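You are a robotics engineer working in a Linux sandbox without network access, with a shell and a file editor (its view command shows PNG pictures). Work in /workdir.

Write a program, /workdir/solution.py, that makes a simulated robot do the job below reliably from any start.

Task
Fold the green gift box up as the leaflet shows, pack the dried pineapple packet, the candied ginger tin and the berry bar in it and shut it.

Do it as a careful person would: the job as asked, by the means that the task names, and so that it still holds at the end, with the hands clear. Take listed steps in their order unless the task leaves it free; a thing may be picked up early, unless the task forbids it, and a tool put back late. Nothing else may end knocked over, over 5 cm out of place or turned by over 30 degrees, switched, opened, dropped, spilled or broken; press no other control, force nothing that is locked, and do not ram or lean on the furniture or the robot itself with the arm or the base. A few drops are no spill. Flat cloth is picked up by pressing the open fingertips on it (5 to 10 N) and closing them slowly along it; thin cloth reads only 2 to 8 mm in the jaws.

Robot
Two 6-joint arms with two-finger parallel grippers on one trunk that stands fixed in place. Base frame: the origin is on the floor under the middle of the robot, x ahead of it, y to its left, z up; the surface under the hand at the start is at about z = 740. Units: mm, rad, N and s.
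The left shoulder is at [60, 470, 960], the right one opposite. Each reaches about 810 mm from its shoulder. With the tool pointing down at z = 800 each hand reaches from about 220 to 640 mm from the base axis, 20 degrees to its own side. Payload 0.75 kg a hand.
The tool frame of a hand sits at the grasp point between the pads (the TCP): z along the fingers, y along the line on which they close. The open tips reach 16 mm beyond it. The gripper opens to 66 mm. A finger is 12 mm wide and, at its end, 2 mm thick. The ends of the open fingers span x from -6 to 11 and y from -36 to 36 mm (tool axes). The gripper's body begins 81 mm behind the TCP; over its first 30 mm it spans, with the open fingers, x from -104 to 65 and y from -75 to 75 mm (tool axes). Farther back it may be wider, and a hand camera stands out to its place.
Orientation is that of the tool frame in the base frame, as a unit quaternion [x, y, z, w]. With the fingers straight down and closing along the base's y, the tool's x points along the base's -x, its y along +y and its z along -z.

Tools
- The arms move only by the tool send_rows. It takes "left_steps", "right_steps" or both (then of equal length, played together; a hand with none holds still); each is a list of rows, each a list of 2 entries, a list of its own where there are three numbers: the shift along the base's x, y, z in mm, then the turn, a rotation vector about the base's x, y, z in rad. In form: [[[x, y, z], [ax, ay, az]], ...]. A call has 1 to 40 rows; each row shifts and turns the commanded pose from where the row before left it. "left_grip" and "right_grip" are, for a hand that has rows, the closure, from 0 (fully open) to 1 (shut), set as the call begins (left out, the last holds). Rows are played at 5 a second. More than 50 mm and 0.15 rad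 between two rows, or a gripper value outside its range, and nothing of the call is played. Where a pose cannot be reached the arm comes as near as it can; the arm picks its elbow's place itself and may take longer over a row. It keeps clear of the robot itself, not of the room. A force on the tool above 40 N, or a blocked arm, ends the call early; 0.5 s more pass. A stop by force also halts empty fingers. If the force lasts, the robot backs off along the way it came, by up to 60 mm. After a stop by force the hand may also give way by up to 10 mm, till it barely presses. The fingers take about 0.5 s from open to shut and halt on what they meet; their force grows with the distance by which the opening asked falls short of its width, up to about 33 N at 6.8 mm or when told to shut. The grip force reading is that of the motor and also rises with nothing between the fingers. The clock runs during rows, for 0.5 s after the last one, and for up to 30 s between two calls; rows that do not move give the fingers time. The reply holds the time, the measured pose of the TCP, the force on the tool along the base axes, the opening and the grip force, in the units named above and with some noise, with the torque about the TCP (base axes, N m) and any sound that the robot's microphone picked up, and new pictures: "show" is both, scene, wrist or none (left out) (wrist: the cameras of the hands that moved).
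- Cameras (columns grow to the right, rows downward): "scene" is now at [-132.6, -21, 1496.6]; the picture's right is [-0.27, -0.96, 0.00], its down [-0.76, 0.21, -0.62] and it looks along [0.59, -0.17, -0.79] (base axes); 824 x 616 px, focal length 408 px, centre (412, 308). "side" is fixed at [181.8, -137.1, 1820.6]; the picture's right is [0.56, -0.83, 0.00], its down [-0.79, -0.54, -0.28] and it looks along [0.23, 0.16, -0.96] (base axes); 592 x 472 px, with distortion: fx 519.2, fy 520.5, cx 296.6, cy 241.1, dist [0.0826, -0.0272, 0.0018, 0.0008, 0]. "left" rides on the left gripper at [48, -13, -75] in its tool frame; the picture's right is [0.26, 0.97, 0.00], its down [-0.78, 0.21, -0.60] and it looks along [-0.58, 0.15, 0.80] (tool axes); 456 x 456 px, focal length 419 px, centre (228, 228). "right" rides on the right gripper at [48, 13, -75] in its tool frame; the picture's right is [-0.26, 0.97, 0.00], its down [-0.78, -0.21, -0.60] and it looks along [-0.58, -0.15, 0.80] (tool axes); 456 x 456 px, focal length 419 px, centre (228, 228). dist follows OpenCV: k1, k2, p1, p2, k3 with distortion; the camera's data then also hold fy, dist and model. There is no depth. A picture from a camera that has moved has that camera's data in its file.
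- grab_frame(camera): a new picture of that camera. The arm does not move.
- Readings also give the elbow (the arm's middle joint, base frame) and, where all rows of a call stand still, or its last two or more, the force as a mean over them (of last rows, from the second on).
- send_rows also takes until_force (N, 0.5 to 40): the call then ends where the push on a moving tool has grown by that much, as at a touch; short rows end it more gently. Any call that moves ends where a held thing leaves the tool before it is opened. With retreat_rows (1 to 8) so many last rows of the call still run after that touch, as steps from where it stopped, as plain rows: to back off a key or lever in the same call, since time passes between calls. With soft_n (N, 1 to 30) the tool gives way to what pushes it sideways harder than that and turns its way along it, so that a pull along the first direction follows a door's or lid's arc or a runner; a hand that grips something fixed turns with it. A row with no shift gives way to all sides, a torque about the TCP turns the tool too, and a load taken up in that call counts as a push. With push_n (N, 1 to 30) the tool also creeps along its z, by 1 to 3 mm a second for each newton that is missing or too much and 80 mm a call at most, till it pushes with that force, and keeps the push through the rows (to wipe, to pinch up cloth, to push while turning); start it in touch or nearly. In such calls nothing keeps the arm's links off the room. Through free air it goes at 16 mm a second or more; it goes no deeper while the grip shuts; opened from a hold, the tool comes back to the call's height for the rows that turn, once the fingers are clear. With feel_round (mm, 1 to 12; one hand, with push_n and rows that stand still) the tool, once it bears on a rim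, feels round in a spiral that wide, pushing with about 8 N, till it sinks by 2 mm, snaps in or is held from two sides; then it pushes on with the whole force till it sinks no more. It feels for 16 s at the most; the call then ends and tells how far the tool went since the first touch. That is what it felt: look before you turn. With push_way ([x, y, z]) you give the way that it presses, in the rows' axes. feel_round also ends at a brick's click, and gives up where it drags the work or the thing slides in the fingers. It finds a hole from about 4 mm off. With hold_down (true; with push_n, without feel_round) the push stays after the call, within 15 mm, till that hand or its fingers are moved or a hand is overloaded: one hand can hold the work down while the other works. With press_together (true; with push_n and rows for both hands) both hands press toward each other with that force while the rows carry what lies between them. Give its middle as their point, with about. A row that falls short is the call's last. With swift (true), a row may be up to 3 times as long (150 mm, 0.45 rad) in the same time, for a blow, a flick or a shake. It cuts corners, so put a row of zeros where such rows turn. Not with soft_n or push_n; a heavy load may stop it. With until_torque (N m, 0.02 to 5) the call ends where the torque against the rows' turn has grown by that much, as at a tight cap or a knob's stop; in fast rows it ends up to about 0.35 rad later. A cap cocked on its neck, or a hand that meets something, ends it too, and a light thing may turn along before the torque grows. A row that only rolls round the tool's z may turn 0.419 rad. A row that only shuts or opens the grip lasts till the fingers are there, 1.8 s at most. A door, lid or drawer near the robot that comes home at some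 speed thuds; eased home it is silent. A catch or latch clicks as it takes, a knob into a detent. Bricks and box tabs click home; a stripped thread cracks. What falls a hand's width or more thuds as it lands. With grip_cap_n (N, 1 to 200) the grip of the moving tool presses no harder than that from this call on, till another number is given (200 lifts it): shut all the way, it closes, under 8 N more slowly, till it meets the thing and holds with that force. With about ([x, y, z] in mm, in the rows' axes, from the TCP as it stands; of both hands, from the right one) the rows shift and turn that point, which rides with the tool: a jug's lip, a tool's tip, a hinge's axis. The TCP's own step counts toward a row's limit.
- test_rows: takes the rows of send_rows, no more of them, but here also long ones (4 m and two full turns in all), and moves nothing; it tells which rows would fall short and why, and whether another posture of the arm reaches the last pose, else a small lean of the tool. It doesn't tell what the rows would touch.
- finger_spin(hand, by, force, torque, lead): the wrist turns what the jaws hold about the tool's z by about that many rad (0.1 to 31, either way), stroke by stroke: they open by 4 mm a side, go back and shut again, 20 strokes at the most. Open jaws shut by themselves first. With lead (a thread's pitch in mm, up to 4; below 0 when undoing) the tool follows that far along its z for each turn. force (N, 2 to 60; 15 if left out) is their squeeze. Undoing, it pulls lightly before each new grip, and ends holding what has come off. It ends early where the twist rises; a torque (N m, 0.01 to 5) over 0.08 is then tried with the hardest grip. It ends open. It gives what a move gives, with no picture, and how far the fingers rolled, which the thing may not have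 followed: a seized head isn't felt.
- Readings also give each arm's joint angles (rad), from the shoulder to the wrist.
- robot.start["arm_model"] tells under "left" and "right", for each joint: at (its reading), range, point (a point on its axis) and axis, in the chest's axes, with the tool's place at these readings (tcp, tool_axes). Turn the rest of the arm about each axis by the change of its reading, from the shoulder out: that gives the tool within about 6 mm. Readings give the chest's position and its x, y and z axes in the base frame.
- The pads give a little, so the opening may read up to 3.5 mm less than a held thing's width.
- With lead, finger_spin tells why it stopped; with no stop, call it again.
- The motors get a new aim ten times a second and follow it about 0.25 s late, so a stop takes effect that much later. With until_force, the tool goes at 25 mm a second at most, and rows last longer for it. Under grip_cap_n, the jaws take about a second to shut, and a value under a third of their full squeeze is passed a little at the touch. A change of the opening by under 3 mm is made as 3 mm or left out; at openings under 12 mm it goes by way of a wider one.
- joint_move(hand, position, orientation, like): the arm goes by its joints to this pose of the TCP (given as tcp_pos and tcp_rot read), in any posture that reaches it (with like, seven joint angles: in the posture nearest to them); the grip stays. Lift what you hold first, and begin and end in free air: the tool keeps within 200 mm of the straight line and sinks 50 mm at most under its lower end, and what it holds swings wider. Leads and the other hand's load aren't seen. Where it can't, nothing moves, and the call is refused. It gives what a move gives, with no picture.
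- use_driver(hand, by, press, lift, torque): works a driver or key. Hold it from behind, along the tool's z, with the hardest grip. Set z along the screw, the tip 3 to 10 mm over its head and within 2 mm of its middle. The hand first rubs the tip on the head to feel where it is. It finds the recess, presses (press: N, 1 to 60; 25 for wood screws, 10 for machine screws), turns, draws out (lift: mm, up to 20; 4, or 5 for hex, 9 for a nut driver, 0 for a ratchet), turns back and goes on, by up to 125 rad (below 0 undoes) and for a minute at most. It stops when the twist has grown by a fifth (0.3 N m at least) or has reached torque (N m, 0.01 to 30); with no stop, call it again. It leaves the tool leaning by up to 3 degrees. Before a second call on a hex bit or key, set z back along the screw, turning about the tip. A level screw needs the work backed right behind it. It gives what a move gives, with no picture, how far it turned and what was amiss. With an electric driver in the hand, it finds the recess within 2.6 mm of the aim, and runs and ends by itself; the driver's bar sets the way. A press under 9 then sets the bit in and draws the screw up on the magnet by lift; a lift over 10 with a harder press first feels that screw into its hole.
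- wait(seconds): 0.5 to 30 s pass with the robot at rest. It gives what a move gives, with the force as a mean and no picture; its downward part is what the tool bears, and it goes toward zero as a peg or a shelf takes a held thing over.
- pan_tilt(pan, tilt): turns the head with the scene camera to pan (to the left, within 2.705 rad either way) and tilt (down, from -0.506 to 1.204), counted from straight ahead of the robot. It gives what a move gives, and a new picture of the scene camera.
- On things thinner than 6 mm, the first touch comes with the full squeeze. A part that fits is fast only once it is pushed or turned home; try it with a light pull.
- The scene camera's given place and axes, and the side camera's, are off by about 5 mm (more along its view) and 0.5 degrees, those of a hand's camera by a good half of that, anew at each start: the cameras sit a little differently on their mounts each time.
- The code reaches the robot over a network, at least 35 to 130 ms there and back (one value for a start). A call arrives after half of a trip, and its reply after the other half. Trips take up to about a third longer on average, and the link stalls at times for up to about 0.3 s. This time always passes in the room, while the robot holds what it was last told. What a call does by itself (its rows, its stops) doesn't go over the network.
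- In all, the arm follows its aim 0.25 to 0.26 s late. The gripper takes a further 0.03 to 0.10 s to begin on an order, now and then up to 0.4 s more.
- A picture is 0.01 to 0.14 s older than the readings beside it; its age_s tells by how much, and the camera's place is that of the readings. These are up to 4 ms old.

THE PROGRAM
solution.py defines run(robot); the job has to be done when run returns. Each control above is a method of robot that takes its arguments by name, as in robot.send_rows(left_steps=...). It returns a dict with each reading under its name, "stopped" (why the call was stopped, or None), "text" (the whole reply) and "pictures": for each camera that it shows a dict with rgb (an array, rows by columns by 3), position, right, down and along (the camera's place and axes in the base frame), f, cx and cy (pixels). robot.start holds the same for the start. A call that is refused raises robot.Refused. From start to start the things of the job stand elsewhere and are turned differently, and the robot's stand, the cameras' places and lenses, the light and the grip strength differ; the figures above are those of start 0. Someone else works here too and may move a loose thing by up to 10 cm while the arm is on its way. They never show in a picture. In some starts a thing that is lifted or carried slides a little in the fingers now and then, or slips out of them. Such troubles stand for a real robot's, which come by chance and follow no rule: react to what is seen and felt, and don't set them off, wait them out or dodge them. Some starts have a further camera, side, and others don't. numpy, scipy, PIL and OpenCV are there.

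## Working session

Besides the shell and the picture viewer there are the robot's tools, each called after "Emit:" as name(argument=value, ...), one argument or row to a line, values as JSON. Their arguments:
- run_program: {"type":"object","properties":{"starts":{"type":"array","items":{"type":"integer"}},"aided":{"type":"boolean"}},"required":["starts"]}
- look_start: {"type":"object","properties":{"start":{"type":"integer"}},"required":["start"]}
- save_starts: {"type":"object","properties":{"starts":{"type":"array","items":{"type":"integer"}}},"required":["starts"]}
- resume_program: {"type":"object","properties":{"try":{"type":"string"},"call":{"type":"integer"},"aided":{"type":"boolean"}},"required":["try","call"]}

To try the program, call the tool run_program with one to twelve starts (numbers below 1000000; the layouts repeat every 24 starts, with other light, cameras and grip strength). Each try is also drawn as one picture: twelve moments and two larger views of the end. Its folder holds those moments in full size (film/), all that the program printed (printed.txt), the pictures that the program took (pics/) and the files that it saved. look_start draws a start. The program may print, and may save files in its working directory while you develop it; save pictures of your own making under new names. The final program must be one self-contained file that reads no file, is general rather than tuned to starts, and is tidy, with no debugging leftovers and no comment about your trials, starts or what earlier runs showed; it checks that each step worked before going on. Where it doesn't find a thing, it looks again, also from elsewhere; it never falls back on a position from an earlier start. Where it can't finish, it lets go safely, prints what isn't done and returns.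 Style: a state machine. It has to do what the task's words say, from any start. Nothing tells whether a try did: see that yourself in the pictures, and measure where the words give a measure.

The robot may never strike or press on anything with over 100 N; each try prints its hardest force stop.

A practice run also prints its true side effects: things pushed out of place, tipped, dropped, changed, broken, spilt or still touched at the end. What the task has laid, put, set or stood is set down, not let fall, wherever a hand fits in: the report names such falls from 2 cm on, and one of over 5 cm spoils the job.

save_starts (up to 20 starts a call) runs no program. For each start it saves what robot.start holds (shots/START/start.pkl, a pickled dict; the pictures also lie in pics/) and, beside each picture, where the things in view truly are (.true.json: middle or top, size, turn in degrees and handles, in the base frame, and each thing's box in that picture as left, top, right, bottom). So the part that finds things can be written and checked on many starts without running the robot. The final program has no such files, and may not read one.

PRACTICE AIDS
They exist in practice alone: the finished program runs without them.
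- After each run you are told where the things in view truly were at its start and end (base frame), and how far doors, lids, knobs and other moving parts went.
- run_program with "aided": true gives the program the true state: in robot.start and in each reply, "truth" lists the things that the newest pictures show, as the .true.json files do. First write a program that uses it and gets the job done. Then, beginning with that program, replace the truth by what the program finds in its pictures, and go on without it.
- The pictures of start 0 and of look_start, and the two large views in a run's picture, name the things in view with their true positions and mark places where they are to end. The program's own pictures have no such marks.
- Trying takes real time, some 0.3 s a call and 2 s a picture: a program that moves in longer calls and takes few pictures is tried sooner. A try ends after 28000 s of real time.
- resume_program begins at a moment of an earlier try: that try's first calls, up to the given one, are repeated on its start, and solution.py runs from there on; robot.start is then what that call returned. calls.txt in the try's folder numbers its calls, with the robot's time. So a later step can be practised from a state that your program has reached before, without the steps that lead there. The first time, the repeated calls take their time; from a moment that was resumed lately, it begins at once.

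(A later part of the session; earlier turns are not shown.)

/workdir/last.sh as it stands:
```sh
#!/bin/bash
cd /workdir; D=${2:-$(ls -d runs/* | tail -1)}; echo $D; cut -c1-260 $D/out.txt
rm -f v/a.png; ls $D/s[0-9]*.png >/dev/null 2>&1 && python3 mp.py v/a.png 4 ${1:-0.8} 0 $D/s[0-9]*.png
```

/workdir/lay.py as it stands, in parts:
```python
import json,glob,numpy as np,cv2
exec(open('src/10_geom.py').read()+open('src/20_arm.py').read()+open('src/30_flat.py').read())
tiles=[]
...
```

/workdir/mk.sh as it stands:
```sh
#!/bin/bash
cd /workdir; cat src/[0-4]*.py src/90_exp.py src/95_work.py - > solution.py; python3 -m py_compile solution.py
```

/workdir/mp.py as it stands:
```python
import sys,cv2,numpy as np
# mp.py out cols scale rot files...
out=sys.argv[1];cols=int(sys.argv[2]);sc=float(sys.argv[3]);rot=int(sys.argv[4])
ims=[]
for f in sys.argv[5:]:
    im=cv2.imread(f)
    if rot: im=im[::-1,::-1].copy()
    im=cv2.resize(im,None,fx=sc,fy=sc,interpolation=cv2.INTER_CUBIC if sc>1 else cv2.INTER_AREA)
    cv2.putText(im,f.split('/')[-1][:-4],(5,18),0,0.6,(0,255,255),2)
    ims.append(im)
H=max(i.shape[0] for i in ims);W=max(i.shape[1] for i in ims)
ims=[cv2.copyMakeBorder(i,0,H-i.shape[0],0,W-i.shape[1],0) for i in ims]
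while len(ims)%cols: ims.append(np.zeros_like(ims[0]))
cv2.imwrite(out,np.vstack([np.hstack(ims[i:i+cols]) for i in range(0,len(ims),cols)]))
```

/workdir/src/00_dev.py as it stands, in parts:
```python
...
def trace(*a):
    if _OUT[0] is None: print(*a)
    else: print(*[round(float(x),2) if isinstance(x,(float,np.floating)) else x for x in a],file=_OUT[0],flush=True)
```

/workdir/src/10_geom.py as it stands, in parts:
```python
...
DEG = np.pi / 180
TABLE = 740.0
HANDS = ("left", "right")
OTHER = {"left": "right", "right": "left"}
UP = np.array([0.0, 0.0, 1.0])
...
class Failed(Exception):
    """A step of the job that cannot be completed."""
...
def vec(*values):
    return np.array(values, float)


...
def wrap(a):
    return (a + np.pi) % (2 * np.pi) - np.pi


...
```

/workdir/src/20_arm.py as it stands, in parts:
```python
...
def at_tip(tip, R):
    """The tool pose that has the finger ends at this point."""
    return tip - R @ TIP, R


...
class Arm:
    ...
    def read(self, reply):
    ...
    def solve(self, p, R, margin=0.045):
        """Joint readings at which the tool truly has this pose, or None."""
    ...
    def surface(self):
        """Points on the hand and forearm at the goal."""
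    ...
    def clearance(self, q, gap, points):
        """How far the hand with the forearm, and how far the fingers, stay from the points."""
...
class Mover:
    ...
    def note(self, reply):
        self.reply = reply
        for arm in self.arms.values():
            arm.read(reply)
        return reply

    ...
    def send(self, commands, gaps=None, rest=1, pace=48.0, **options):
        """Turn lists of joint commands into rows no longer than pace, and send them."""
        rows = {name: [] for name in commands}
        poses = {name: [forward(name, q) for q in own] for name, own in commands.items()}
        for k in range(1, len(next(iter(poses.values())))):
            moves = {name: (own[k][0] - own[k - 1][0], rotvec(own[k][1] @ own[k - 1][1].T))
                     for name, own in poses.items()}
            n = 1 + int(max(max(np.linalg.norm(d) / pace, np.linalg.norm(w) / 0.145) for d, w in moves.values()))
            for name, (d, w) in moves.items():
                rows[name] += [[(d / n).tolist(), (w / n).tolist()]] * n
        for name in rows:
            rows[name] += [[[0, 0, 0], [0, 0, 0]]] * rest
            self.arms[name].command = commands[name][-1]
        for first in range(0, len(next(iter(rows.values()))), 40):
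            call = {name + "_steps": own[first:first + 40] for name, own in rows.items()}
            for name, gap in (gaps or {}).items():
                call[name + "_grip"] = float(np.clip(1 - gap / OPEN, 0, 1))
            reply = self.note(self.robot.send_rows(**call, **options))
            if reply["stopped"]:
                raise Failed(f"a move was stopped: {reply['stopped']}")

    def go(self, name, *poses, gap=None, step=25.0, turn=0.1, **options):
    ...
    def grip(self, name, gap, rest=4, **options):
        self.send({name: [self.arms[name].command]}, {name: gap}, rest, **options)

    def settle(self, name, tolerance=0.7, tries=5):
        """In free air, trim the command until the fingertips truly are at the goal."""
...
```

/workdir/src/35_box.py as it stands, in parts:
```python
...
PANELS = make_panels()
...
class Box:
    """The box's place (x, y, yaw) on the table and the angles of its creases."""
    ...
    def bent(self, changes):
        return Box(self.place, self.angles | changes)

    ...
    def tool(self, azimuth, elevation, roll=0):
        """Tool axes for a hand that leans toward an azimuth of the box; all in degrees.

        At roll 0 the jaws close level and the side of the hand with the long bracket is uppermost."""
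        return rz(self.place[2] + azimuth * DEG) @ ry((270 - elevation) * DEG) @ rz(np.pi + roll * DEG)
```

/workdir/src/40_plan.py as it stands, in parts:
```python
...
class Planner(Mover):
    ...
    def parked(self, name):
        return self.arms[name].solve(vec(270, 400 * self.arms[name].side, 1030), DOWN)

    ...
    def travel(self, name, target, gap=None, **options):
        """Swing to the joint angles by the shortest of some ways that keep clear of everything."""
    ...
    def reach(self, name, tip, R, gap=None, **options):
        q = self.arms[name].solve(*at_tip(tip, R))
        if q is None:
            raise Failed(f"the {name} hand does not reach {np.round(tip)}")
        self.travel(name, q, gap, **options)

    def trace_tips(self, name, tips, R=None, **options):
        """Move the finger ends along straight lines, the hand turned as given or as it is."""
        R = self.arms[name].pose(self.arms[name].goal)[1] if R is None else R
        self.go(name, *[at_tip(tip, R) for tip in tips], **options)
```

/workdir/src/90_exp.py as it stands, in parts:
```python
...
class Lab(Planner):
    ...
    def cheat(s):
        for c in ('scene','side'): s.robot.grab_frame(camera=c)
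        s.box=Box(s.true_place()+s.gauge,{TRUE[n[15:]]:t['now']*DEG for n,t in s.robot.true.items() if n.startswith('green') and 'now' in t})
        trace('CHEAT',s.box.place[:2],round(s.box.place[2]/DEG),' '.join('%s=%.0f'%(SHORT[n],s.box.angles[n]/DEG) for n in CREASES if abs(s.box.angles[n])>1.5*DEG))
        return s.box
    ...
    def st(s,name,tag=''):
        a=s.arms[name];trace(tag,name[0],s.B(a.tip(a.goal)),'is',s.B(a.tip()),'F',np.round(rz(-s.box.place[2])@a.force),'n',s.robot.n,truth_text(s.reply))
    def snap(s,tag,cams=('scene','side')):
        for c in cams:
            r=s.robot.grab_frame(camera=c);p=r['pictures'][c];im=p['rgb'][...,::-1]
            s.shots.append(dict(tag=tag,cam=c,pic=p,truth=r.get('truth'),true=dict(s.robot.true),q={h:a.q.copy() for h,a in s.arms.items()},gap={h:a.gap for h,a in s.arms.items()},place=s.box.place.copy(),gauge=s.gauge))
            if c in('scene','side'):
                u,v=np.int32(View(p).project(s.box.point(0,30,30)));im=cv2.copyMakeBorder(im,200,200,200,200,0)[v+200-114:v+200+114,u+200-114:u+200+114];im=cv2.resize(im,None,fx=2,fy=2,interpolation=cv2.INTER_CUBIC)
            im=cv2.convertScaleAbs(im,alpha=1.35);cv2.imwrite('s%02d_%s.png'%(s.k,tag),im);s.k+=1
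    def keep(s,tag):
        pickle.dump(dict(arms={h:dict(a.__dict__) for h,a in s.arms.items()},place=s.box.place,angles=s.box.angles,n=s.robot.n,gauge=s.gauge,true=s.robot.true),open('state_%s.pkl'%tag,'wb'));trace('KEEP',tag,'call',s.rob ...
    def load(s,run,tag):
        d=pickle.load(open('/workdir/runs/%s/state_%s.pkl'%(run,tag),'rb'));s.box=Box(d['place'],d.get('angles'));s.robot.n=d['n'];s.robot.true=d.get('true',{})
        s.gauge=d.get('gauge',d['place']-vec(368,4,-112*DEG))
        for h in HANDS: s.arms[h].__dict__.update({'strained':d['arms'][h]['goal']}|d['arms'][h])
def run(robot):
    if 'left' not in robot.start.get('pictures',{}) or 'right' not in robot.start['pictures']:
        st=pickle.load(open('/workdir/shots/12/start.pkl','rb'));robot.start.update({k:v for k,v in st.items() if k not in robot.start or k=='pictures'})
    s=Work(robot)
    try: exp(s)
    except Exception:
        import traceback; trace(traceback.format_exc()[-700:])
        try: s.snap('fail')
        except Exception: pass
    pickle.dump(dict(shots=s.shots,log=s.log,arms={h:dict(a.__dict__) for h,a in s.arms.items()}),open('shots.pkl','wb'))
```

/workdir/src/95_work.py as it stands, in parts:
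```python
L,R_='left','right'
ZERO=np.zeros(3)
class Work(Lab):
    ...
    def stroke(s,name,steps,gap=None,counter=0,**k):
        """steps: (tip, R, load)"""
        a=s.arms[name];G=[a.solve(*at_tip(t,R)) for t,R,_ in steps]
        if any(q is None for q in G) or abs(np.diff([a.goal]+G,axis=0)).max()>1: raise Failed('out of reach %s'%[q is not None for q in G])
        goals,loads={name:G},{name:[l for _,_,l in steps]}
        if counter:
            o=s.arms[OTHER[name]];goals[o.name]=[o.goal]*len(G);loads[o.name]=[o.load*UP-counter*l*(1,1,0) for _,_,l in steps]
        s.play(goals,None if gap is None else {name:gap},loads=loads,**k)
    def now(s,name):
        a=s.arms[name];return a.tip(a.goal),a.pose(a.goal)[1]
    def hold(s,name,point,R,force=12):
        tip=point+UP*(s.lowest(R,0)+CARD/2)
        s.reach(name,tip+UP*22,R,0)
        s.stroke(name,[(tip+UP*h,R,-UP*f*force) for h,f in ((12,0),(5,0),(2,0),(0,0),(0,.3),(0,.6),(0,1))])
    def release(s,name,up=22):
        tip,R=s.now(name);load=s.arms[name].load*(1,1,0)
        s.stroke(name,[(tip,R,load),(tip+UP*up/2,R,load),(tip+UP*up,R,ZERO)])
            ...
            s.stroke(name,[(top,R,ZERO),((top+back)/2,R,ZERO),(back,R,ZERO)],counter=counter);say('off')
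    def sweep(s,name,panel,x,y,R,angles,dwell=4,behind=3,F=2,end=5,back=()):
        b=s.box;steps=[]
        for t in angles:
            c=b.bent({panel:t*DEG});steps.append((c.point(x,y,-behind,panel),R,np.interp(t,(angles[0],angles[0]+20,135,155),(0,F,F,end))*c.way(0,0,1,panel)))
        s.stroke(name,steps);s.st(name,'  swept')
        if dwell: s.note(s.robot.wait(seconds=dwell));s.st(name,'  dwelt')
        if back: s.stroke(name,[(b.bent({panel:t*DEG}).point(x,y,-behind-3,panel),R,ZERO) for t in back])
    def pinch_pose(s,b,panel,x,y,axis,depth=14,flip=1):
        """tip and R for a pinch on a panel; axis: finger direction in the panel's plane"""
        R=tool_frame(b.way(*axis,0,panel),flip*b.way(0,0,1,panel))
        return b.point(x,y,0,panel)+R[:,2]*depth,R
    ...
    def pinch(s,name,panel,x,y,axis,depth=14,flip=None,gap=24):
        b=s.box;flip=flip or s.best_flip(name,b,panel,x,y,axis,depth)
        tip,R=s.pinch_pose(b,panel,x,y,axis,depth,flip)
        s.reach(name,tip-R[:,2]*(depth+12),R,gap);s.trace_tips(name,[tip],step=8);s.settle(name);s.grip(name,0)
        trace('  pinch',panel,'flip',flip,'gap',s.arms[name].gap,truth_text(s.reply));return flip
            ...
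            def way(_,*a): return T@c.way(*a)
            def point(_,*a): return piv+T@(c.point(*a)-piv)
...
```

```bash
cd /workdir && python3 - <<'E'
s=open('src/95_work.py').read()
i=s.index("    def sweep(");j=s.index("    def pinch_pose(")
s=s[:i]+'''    def sweep(s,name,panel,x,y,R,face,upto=155,d=12,dwell=6,behind=2.5,F=2,end=4):
        """x,y: a point on the flap's free edge; face: the flap angle at which it lies along the finger's side"""
        b=s.box;t0=b.angles[panel]/DEG;out=PANELS[panel][2];bend=lambda t:b.bent({panel:t*DEG})
        def at(t,off=0):
            c,f=bend(t),bend(max(t,face))
            return c.point(x,y,0,panel)-d*f.way(*out,0,panel)-(behind+off)*f.way(0,0,1,panel)
        push=lambda t:bend(max(t,face-30)).way(0,0,1,panel)
        first=at(t0,10);first[2]=max(first[2],TABLE+8)
        s.reach(name,first,R,0)
        s.stroke(name,[(at(t0),R,ZERO)]+[(at(t),R,np.interp(t,(upto-20,upto),(F,end))*push(t)) for t in np.linspace(t0,upto,int((upto-t0)/9)+2)]);s.st(name,'  swept')
        if dwell: s.note(s.robot.wait(seconds=dwell));s.st(name,'  dwelt')
        s.stroke(name,[(at(t,3),R,ZERO) for t in np.linspace(upto,upto*.5,7)[1:]]+[(at(upto*.5,14),R,ZERO)])
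    def twist(s,name,panel,x,y,axis,upto=152,depth=12,down=3,dwell=6,lever=1,flip=None):
        b=s.box;a=s.arms[name];t0=b.angles[panel]/DEG;ts=np.linspace(t0,upto,int((upto-t0)/7)+2)
        up=b.bent({PANELS[panel][0]:90*DEG}) if 'ear' in panel else b
        pose=lambda t,f:s.pinch_pose(up.bent({panel:t*DEG}),panel,x,y,axis,depth,f)
        for f in ([flip] if flip else (1,-1)):
            Q=[a.solve(*at_tip(*pose(t,f))) for t in ts]
            if all(q is not None for q in Q) and abs(np.diff(Q,axis=0)).max()<1: break
        else: raise Failed('no twist')
        s.pinch(name,panel,x,y,axis,depth,f)
        s.stroke(name,[(*pose(t,f),-down*UP) for t in np.r_[t0,ts]]);s.st(name,'  twisted')
        if dwell: s.note(s.robot.wait(seconds=dwell))
        s.stroke(name,[(*pose(t,f),-down*UP) for t in np.linspace(upto,upto*.62,8)[1:]]+[(*pose(upto*.62,f),ZERO)]);s.st(name,'  back')
        s.grip(name,20);tip,R=s.now(name);s.trace_tips(name,[tip-R[:,2]*(depth+22)])
'''+s[j:]
open('src/95_work.py','w').write(s)
E
./mk.sh <<'E'
def exp(s):
    s.load('044_start12','back');b=s.box
    s.sweep(R_,'front',45,-101,b.tool(-90,62,0),100)
    b=s.cheat();s.release(L);s.travel(L,s.parked(L));s.keep('front');s.snap('a')
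    s.twist(R_,'right front ear',118,-90,(-.17,1))
    b=s.cheat();s.keep('e1')
    s.twist(R_,'right back ear',118,90,(-.17,-1))
    b=s.cheat();s.keep('e2');s.travel(R_,s.parked(R_));s.snap('b')
E
```

```text
(no output)
```

Emit:
resume_program(
  try="044_start12",
  call=101,
  aided=true,
)

```text
start 12: the program ran to its end; ended at 293 s after 21 calls; force stops 0; side effects: none; picture: runs/045_start12/film.png
truly, at the start (base frame, mm): green gift box middle [368.0, 4.0, 741.0], turned -112.0 degrees; dried pineapple packet middle [271.0, 241.0, 753.0], turned 171.0 degrees; green gift box inside top [371.0, 3.0, 742.0], turned -112.0 degrees; candied ginger tin middle [461.0, 250.0, 753.0], turned 5.0 degrees; berry bar middle [565.0, 259.0, 750.0], turned 122.0 degrees; lamp post middle [531.0, 348.0, 835.0], turned -90.0 degrees; lamp post middle [531.0, 402.0, 835.0], turned -90.0 degrees; green gift box right outer wall middle [326.0, -99.0, 741.0], turned to -0.0 degrees (shut 90.0, open 0.0); kale marker middle [415.0, 375.0, 775.0], turned -90.0 degrees; basil marker middle [465.0, 375.0, 775.0], turned -90.0 degrees; green gift box right wall top middle [316.0, -124.0, 741.0], turned to -0.0 degrees (shut 90.0, open 0.0); green gift box back wall middle [438.0, -24.0, 741.0], turned to -0.0 degrees (shut 90.0, open 0.0); green gift box right back ear middle [398.0, -121.0, 741.0], turned to 0.0 degrees (shut 90.0, open 0.0); green gift box front wall middle [297.0, 32.0, 741.0], turned to 0.0 degrees (shut 90.0, open 0.0); green gift box right front ear middle [259.0, -66.0, 741.0], turned to -0.0 degrees (shut 90.0, open 0.0); chard marker middle [365.0, 375.0, 775.0], turned -90.0 degrees
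truly, at the end (base frame, mm): green gift box middle [383.0, -100.0, 741.0], turned -90.0 degrees; dried pineapple packet middle [271.0, 241.0, 753.0], turned 171.0 degrees; green gift box inside top [387.0, -100.0, 742.0], turned -90.0 degrees; candied ginger tin middle [461.0, 250.0, 753.0], turned 5.0 degrees; berry bar middle [565.0, 259.0, 750.0], turned 122.0 degrees; level float middle [275.0, 415.0, 781.0], turned -90.0 degrees; chard marker middle [365.0, 375.0, 775.0], turned -90.0 degrees; filler cap middle [280.0, 340.0, 749.0], turned -90.0 degrees; kale marker middle [415.0, 375.0, 775.0], turned -90.0 degrees; basil marker middle [465.0, 375.0, 775.0], turned -90.0 degrees; lamp post middle [531.0, 402.0, 835.0], turned -90.0 degrees; lamp post middle [531.0, 348.0, 835.0], turned -90.0 degrees; parts holder middle [450.0, 375.0, 758.0], turned -90.0 degrees; green gift box right front ear middle [311.0, -205.0, 753.0], turned to 0.0 degrees (shut 90.0, open 0.0); garden deck middle [295.0, 650.0, 751.0], turned -90.0 degrees; green gift box front wall middle [310.0, -99.0, 753.0], turned to 29.9 degrees (shut 90.0, open 0.0)
truly, parts that move: green gift box right outer wall turns from 90 (shut) to 0 (open) degrees: -0 at the start, -0 to 0.5 on the way, 0.1 at the end; green gift box right wall top turns from 90 (shut) to 0 (open) degrees: -0 at the start, -0 to 0.9 on the way, 0.8 at the end; green gift box back wall turns from 90 (shut) to 0 (open) degrees: -0 at the start, -3.4 to 149 on the way, 80.3 at the end; green gift box right back ear turns from 90 (shut) to 0 (open) degrees: 0 at the start, -27.7 to 0.1 on the way, -12.5 at the end; green gift box front wall turns from 90 (shut) to 0 (open) degrees: 0 at the start, 0 to 57 on the way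, 29.9 at the end; green gift box right front ear turns from 90 (shut) to 0 (open) degrees: -0 at the start, -0 to -0 on the way, 0 at the end; green gift box right lid wing turns from 90 (shut) to 0 (open) degrees: 64.2 at the start, 54.1 to 64.2 on the way, 63.6 at the end; green gift box left outer wall turns from 90 (shut) to 0 (open) degrees: 0.2 at the start, 0 to 0.6 on the way, 0 at the end
```

```bash
cd /workdir && ./last.sh 0.8
```

```text
runs/045_start12
   NEAR 102 right {'fixed': -2}
   TEXT 102 right hand out of reach, approached as far as the arm can: row 19 (row 19: the arm would meet the robot's body; short by 12.0 mm and 0.0 rad)
   NEAR 103 right {'fixed': 7}
  swept r [ 45.  -16.9  19.2] is [ 47.  -18.3  40.5] F [ 1. -1.  1.] n 103 B=80 F=30 lBE=-11 rBE=-12 ~383,-100,741/-90/0
  dwelt r [ 45.  -16.9  19.2] is [ 46.3 -17.3  40.4] F [ 1. -1.  2.] n 104 B=80 F=30 lBE=-11 rBE=-12 ~383,-100,741/-90/0
CHEAT [388.77 -89.79] -90 F=30 B=80 Lid=-79 lBE=-11 rBE=-12 rW=64
KEEP front call 109
   NEAR 112 right {'fixed': -25}
   TEXT 112 right hand out of reach, approached as far as the arm can: row 36 (row 36: the arm would meet the robot's body; short by 5.0 mm and 0.105 rad)
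   TEXT 113 right hand out of reach, approached as far as the arm can: row 1 (row 1: the arm would meet the robot's body; short by 5.0 mm and 0.105 rad)
   NEAR 114 right {'fixed': -25}
   TEXT 114 right hand out of reach, approached as far as the arm can: row 1 (row 1: the arm would meet the robot's body; short by 6.0 mm and 0.0 rad)
   TEXT 115 right hand out of reach, approached as far as the arm can: row 1 (row 1: the arm would meet the robot's body; short by 19.0 mm and 0.14 rad)
   TEXT 116 right hand out of reach, approached as far as the arm can: row 6 (row 6: the arm would meet the robot's body; short by 19.0 mm and 0.122 rad)
   TEXT 117 right hand out of reach, approached as far as the arm can: row 1 (row 1: the arm would meet the robot's body; short by 40.0 mm and 0.14 rad)
   TEXT 118 right hand out of reach, approached as far as the arm can: row 1 (row 1: the arm would meet the robot's body; short by 31.0 mm and 0.087 rad)
  pinch right front ear flip 1 gap 0.0 F=30 ~383,-100,741/-90/0
^^^^^^^^^^^^^^
  File "solution.py", line 957, in twist
    s.stroke(name,[(*pose(t,f),-down*UP) for t in np.r_[t0,ts]]);s.st(name,'  twisted')
    ~~~~~~~~^^^^^^^^^^^^^^^^^^^^^^^^^^^^^^^^^^^^^^^^^^^^^^^^^^^^
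  File "solution.py", line 884, in stroke
    if any(q is None for q in G) or abs(np.diff([a.goal]+G,axis=0)).max()>1: raise Failed('out of reach %s'%[q is not None for q in G])
                                                                             ^^^^^^^^^^^^^^^^^^^^^^^^^^^^^^^^^^^^^^^^^^^^^^^^^^^^^^^^^^
<run_path>.Failed: out of reach [True, True, True, True, True, True, True, True, True, True, True, True, True, True, True, True, True, True, True, True, True, True, True, True]
```

```bash
cd /workdir && python3 - <<'E'
s=open('src/20_arm.py').read()
s=s.replace('''            if reply["stopped"]:
                raise Failed(f"a move was stopped: {reply['stopped']}")
''','''            if reply["stopped"] or "out of reach" in reply["text"]:
                raise Failed(f"a move fell short: {reply['stopped'] or 'out of reach'}")
''')
open('src/20_arm.py','w').write(s)
s=open('src/95_work.py').read()
s=s.replace("first=at(t0,10);","first=at(t0,5);")
open('src/95_work.py','w').write(s)
s=open('src/90_exp.py').read()
s=s.replace("trace(traceback.format_exc()[-700:])","e=sys.exc_info();trace('FAIL',repr(e[1])[:200],[(f.name,f.lineno) for f in traceback.extract_tb(e[2])][1:])")
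open('src/90_exp.py','w').write(s)
E
./mk.sh <<'E'
def exp(s):
    s.load('044_start12','back');b=s.box
    s.sweep(R_,'front',45,-101,b.tool(-90,65,0),97)
    b=s.cheat();s.release(L);s.travel(L,s.parked(L));s.keep('front');s.snap('a')
    s.twist(R_,'right front ear',118,-90,(-.17,1))
    b=s.cheat();s.keep('e1')
    s.twist(R_,'right back ear',118,90,(-.17,-1))
    b=s.cheat();s.keep('e2');s.travel(R_,s.parked(R_));s.snap('b')
E
```

```text
(no output)
```

Emit:
resume_program(
  try="044_start12",
  call=101,
  aided=true,
)

```text
start 12: the program ran to its end; ended at 342 s after 40 calls; force stops 0; side effects: none; picture: runs/046_start12/film.png
truly, at the start (base frame, mm): green gift box middle [368.0, 4.0, 741.0], turned -112.0 degrees; dried pineapple packet middle [271.0, 241.0, 753.0], turned 171.0 degrees; green gift box inside top [371.0, 3.0, 742.0], turned -112.0 degrees; candied ginger tin middle [461.0, 250.0, 753.0], turned 5.0 degrees; berry bar middle [565.0, 259.0, 750.0], turned 122.0 degrees; lamp post middle [531.0, 348.0, 835.0], turned -90.0 degrees; lamp post middle [531.0, 402.0, 835.0], turned -90.0 degrees; green gift box right outer wall middle [326.0, -99.0, 741.0], turned to -0.0 degrees (shut 90.0, open 0.0); kale marker middle [415.0, 375.0, 775.0], turned -90.0 degrees; basil marker middle [465.0, 375.0, 775.0], turned -90.0 degrees; green gift box right wall top middle [316.0, -124.0, 741.0], turned to -0.0 degrees (shut 90.0, open 0.0); green gift box back wall middle [438.0, -24.0, 741.0], turned to -0.0 degrees (shut 90.0, open 0.0); green gift box right back ear middle [398.0, -121.0, 741.0], turned to 0.0 degrees (shut 90.0, open 0.0); green gift box front wall middle [297.0, 32.0, 741.0], turned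 to 0.0 degrees (shut 90.0, open 0.0); green gift box right front ear middle [259.0, -66.0, 741.0], turned to -0.0 degrees (shut 90.0, open 0.0); chard marker middle [365.0, 375.0, 775.0], turned -90.0 degrees
truly, at the end (base frame, mm): green gift box middle [470.0, -81.0, 741.0], turned -137.0 degrees; dried pineapple packet middle [271.0, 241.0, 753.0], turned 171.0 degrees; green gift box inside top [473.0, -84.0, 742.0], turned -137.0 degrees; candied ginger tin middle [461.0, 250.0, 753.0], turned 5.0 degrees; berry bar middle [565.0, 259.0, 750.0], turned 122.0 degrees; level float middle [275.0, 415.0, 781.0], turned -90.0 degrees; chard marker middle [365.0, 375.0, 775.0], turned -90.0 degrees; filler cap middle [280.0, 340.0, 749.0], turned -90.0 degrees; kale marker middle [415.0, 375.0, 775.0], turned -90.0 degrees; vent cap middle [420.0, -425.0, 750.0], turned -90.0 degrees; basil marker middle [465.0, 375.0, 775.0], turned -90.0 degrees; drying tray middle [322.0, -590.0, 756.0], turned -90.0 degrees; lamp post middle [531.0, 402.0, 835.0], turned -90.0 degrees; lamp post middle [531.0, 348.0, 835.0], turned -90.0 degrees; parts holder middle [450.0, 375.0, 758.0], turned -90.0 degrees; green gift box right lid wing middle [484.0, -220.0, 807.0], turned to 63.6 degrees (shut 90.0, open 0.0)
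truly, parts that move: green gift box right outer wall turns from 90 (shut) to 0 (open) degrees: -0 at the start, -0 to 1 on the way, 0.9 at the end; green gift box right wall top turns from 90 (shut) to 0 (open) degrees: -0 at the start, -0 to 0.7 on the way, 0.7 at the end; green gift box back wall turns from 90 (shut) to 0 (open) degrees: -0 at the start, -0 to 90.8 on the way, 80.9 at the end; green gift box right back ear turns from 90 (shut) to 0 (open) degrees: 0 at the start, -12.5 to 100.1 on the way, 45.8 at the end; green gift box front wall turns from 90 (shut) to 0 (open) degrees: 0 at the start, 0 to 148 on the way, 86.7 at the end; green gift box right front ear turns from 90 (shut) to 0 (open) degrees: -0 at the start, -24.8 to 150.6 on the way, 88.6 at the end; green gift box left outer wall turns from 90 (shut) to 0 (open) degrees: 0 at the start, 0 to 0.3 on the way, 0.3 at the end; green gift box left back ear turns from 90 (shut) to 0 (open) degrees: -10.8 at the start, -10.8 to -10.8 on the way, -10.8 at the end
```

```bash
cd /workdir && ./last.sh 0.8
```

```text
runs/046_start12
   NEAR 102 right {'fixed': 7}
   NEAR 103 right {'fixed': 12}
  swept r [ 45.  -16.9  19.2] is [ 42.8 -16.   22.8] F [ 3. -3. 10.] n 103 B=79 F=146 lBE=-11 lFE=-71 rBE=-12 rFE=-15 ~385,-99,741/-88/0
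  dwelt r [ 45.  -16.9  19.2] is [ 42.7 -15.4  21.9] F [ 1. -2.  7.] n 104 B=79 F=148 lBE=-11 lFE=-74 rBE=-12 rFE=-25 ~385,-99,741/-88/0
CHEAT [390.77 -88.79] -88 F=87 B=79 Lid=-79 lFE=-41 lBE=-11 rFE=-10 rBE=-12 rW=64
KEEP front call 109
  pinch right front ear flip 1 gap 0.8 B=79 F=87 Lid=-79 lFE=-41 rBE=-12 rFE=-10 rW=64 ~384,-99,741/-88/0
  twisted r [ 53.9 -35.1  28.3] is [ 53.9 -35.9  27.6] F [-2.  3.  1.] n 117 B=79 F=91 Lid=-79 lBE=-11 lFE=-41 rBE=-12 rFE=150 rW=64 ~382,-98,741/-87/0
  back r [ 80.6 -17.7  28.3] is [ 79.5 -17.6  29.3] F [-2.  2. -2.] n 119 B=78 F=90 Lid=-79 lBE=-11 lFE=-41 rBE=-12 rFE=93 rW=64 ~384,-97,742/-87/1
CHEAT [389.77 -86.79] -87 F=87 B=78 Lid=-79 lFE=-41 lBE=-11 rFE=89 rBE=-12 rW=64
KEEP e1 call 123
  pinch right back ear flip 1 gap 0.8 B=78 F=87 Lid=-80 rBE=-12 rFE=89 rW=64 ~383,-94,742/-87/0
  twisted r [53.9 35.1 28.3] is [51.5 35.6 28.5] F [-0. -0.  5.] n 132 B=91 F=87 Lid=-80 lBE=-11 rBE=99 rFE=89 rW=64 ~471,-84,741/-139/0
  back r [80.6 17.7 28.3] is [79.1 19.7 28.6] F [ 0.  0. -1.] n 134 B=91 F=87 Lid=-80 lBE=-11 rBE=45 rFE=89 rW=64 ~470,-81,742/-137/1
CHEAT [475.77 -70.79] -137 F=87 B=81 Lid=-80 lFE=-41 lBE=-11 rFE=89 rBE=46 rW=64
KEEP e2 call 138
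```

```bash
cd /workdir && python3 - <<'E'
s=open('src/95_work.py').read()
s=s.replace("        s.reach(name,first,R,0)\n","""        s.reach(name,first,R,0);o=s.arms[OTHER[name]];trace('  holder clear',np.min([o.clearance(o.goal,0,(lambda p:p[p[:,2]>745])(bend(t).surface())) for t in range(40,upto,15)],0))\n""")
s+='''    def unpinch(s,name,back=34,gap=20):
        s.grip(name,gap);tip,R=s.now(name);s.trace_tips(name,[tip-R[:,2]*back])
    def shift(s,name,place,x=35):
        b=s.box;f=s.pinch(name,'front',x,-101,(0,1),16);turn=wrap(place[2]-b.place[2])
        n=2+int(max(np.linalg.norm(place[:2]-b.place[:2])/8,abs(turn)/.06))
        s.stroke(name,[(*s.pinch_pose(Box(np.r_[b.place[:2]+(place[:2]-b.place[:2])*t,b.place[2]+turn*t],b.angles),'front',x,-101,(0,1),16,f),ZERO) for t in np.linspace(0,1,n)])
        s.settle(name);s.unpinch(name)
'''
open('src/95_work.py','w').write(s)
E
./mk.sh <<'E'
def exp(s):
    s.load('044_start12','back');b=s.box
    s.release(L);s.hold(L,b.point(-30,22),b.tool(-178,62,-90),10)
    s.sweep(R_,'front',45,-101,b.tool(-90,65,0),97)
    b=s.cheat();s.release(L);s.travel(L,s.parked(L))
    s.shift(R_,vec(395,-45,-90*DEG));b=s.cheat()
    for h,g in ((R_,1),(L,-1)):
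        o=OTHER[h];s.travel(h,s.parked(h));s.hold(o,b.point(-g*160,0),b.tool(-90-g*75,70,-90*g),10)
        s.twist(h,h+' back ear',118*g,90,(-.17*g,-1),down=1);b=s.cheat()
        s.twist(h,h+' front ear',118*g,-90,(-.17*g,1),down=1);b=s.cheat();s.release(o)
    for h in HANDS: s.travel(h,s.parked(h))
    b=s.cheat();s.keep('ears');s.snap('b')
E
```

```text
(no output)
```

Emit:
resume_program(
  try="044_start12",
  call=101,
  aided=true,
)

```text
start 12: the program ran to its end; ended at 397 s after 65 calls; force stops 0; side effects: giftbox right inner is still touched; picture: runs/047_start12/film.png
truly, at the start (base frame, mm): green gift box middle [368.0, 4.0, 741.0], turned -112.0 degrees; dried pineapple packet middle [271.0, 241.0, 753.0], turned 171.0 degrees; green gift box inside top [371.0, 3.0, 742.0], turned -112.0 degrees; candied ginger tin middle [461.0, 250.0, 753.0], turned 5.0 degrees; berry bar middle [565.0, 259.0, 750.0], turned 122.0 degrees; lamp post middle [531.0, 348.0, 835.0], turned -90.0 degrees; lamp post middle [531.0, 402.0, 835.0], turned -90.0 degrees; green gift box right outer wall middle [326.0, -99.0, 741.0], turned to -0.0 degrees (shut 90.0, open 0.0); kale marker middle [415.0, 375.0, 775.0], turned -90.0 degrees; basil marker middle [465.0, 375.0, 775.0], turned -90.0 degrees; green gift box right wall top middle [316.0, -124.0, 741.0], turned to -0.0 degrees (shut 90.0, open 0.0); green gift box back wall middle [438.0, -24.0, 741.0], turned to -0.0 degrees (shut 90.0, open 0.0); green gift box right back ear middle [398.0, -121.0, 741.0], turned to 0.0 degrees (shut 90.0, open 0.0); green gift box front wall middle [297.0, 32.0, 741.0], turned to 0.0 degrees (shut 90.0, open 0.0); green gift box right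 front ear middle [259.0, -66.0, 741.0], turned to -0.0 degrees (shut 90.0, open 0.0); chard marker middle [365.0, 375.0, 775.0], turned -90.0 degrees
truly, at the end (base frame, mm): green gift box middle [391.0, -54.0, 741.0], turned -90.0 degrees; dried pineapple packet middle [271.0, 241.0, 753.0], turned 171.0 degrees; green gift box inside top [395.0, -54.0, 742.0], turned -90.0 degrees; candied ginger tin middle [461.0, 250.0, 753.0], turned 5.0 degrees; berry bar middle [565.0, 259.0, 750.0], turned 122.0 degrees; green gift box right inner wall middle [393.0, -218.0, 741.0], turned to 0.1 degrees (shut 90.0, open 0.0); green gift box right wall top middle [392.0, -192.0, 741.0], turned to -0.0 degrees (shut 90.0, open 0.0); green gift box right outer wall middle [392.0, -165.0, 741.0], turned to -0.0 degrees (shut 90.0, open 0.0); green gift box right front ear middle [362.0, -137.0, 765.0], turned to 89.9 degrees (shut 90.0, open 0.0); green gift box right back ear middle [425.0, -137.0, 768.0], turned to 90.2 degrees (shut 90.0, open 0.0); green gift box right lid wing middle [503.0, -138.0, 805.0], turned to 63.6 degrees (shut 90.0, open 0.0); green gift box front wall middle [340.0, -54.0, 766.0], turned to 89.2 degrees (shut 90.0, open 0.0); green gift box back wall middle [446.0, -53.0, 766.0], turned to 80.7 degrees (shut 90.0, open 0.0); green gift box lid middle [500.0, -53.0, 789.0], turned to -82.4 degrees (shut 90.0, open 0.0); vent cap middle [420.0, -425.0, 750.0], turned -90.0 degrees; green gift box tuck flap middle [572.0, -52.0, 787.0], turned to 0.1 degrees (shut 90.0, open 0.0)
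truly, parts that move: green gift box right outer wall turns from 90 (shut) to 0 (open) degrees: -0 at the start, -0 to 0.5 on the way, -0 at the end; green gift box right wall top turns from 90 (shut) to 0 (open) degrees: -0 at the start, -0 to 0.8 on the way, -0 at the end; green gift box back wall turns from 90 (shut) to 0 (open) degrees: -0 at the start, -0 to 90.3 on the way, 80.7 at the end; green gift box right back ear turns from 90 (shut) to 0 (open) degrees: 0 at the start, -12.5 to 153.1 on the way, 90.2 at the end; green gift box front wall turns from 90 (shut) to 0 (open) degrees: 0 at the start, 0 to 151.8 on the way, 89.2 at the end; green gift box right front ear turns from 90 (shut) to 0 (open) degrees: -0 at the start, -35.9 to 152.6 on the way, 89.9 at the end; green gift box left outer wall turns from 90 (shut) to 0 (open) degrees: 0 at the start, -1.8 to 0.3 on the way, 0 at the end; green gift box left back ear turns from 90 (shut) to 0 (open) degrees: -10.8 at the start, -10.8 to -10.8 on the way, -10.8 at the end
```

```bash
cd /workdir && ./last.sh 0.8 | sed 's/ Lid=[-0-9]*//; s/ rW=[0-9]*//'
```

```text
runs/047_start12
   NEAR 105 right {'fixed': 7}
  holder clear [23.59 11.14]
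   NEAR 106 right {'fixed': 12}
  swept r [ 45.  -16.9  19.2] is [ 43.7 -18.7  21.1] F [ 5. -7. 10.] n 106 B=80 F=149 lBE=-11 lFE=-21 rBE=-12 rFE=-21 ~383,-99,741/-90/0
  dwelt r [ 45.  -16.9  19.2] is [ 43.3 -17.5  19.3] F [ 2. -4.  6.] n 107 B=80 F=152 lBE=-11 lFE=-36 rBE=-12 rFE=-36 ~383,-99,741/-90/0
CHEAT [388.77 -88.79] -90 F=89 B=80 lFE=-16 lBE=-11 rFE=-16 rBE=-12
  pinch front flip -1 gap 1.6 B=79 F=89 lBE=-11 lFE=-16 rBE=-12 rFE=-16 ~385,-98,741/-90/0
CHEAT [396.77 -43.79] -90 F=89 B=78 lFE=-16 lBE=-11 rFE=-16 rBE=-12
  pinch right back ear flip 1 gap 0.8 B=78 lBE=-11 lFE=-16 lO=-2 rBE=-12 ~391,-54,742/-90/0
  twisted r [53.9 35.1 28.3] is [54.7 36.  27.8] F [ 5. -3.  4.] n 142 B=90 lBE=-11 lFE=-16 rBE=153 ~390,-54,741/-90/0
  back r [80.6 17.7 28.3] is [79.5 20.3 28.1] F [-2.  3. -3.] n 144 B=90 lBE=-11 lFE=-16 rBE=96 rFE=-16 ~391,-54,741/-89/0
CHEAT [396.77 -43.79] -89 F=89 B=81 lFE=-16 lBE=-11 rFE=-16 rBE=90
  pinch right front ear flip 1 gap 0.8 F=89 lBE=-11 lFE=-16 rBE=90 rFE=-15 ~391,-53,741/-89/0
  twisted r [ 53.9 -35.1  28.3] is [ 52.4 -35.   28.3] F [-4.  1. -2.] n 154 B=81 F=90 lBE=-11 lFE=-16 rBE=90 rFE=152 ~391,-53,741/-90/0
  back r [ 80.6 -17.7  28.3] is [ 79.5 -17.3  28.3] F [-0.  1. -2.] n 156 F=90 lBE=-11 lFE=-16 rBE=90 rFE=96 ~391,-53,741/-90/0
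CHEAT [396.77 -42.79] -90 F=89 B=81 lFE=-16 lBE=-11 rFE=90 rBE=90
FAIL Failed('no twist') [('exp', 998), ('twist', 955)]
```

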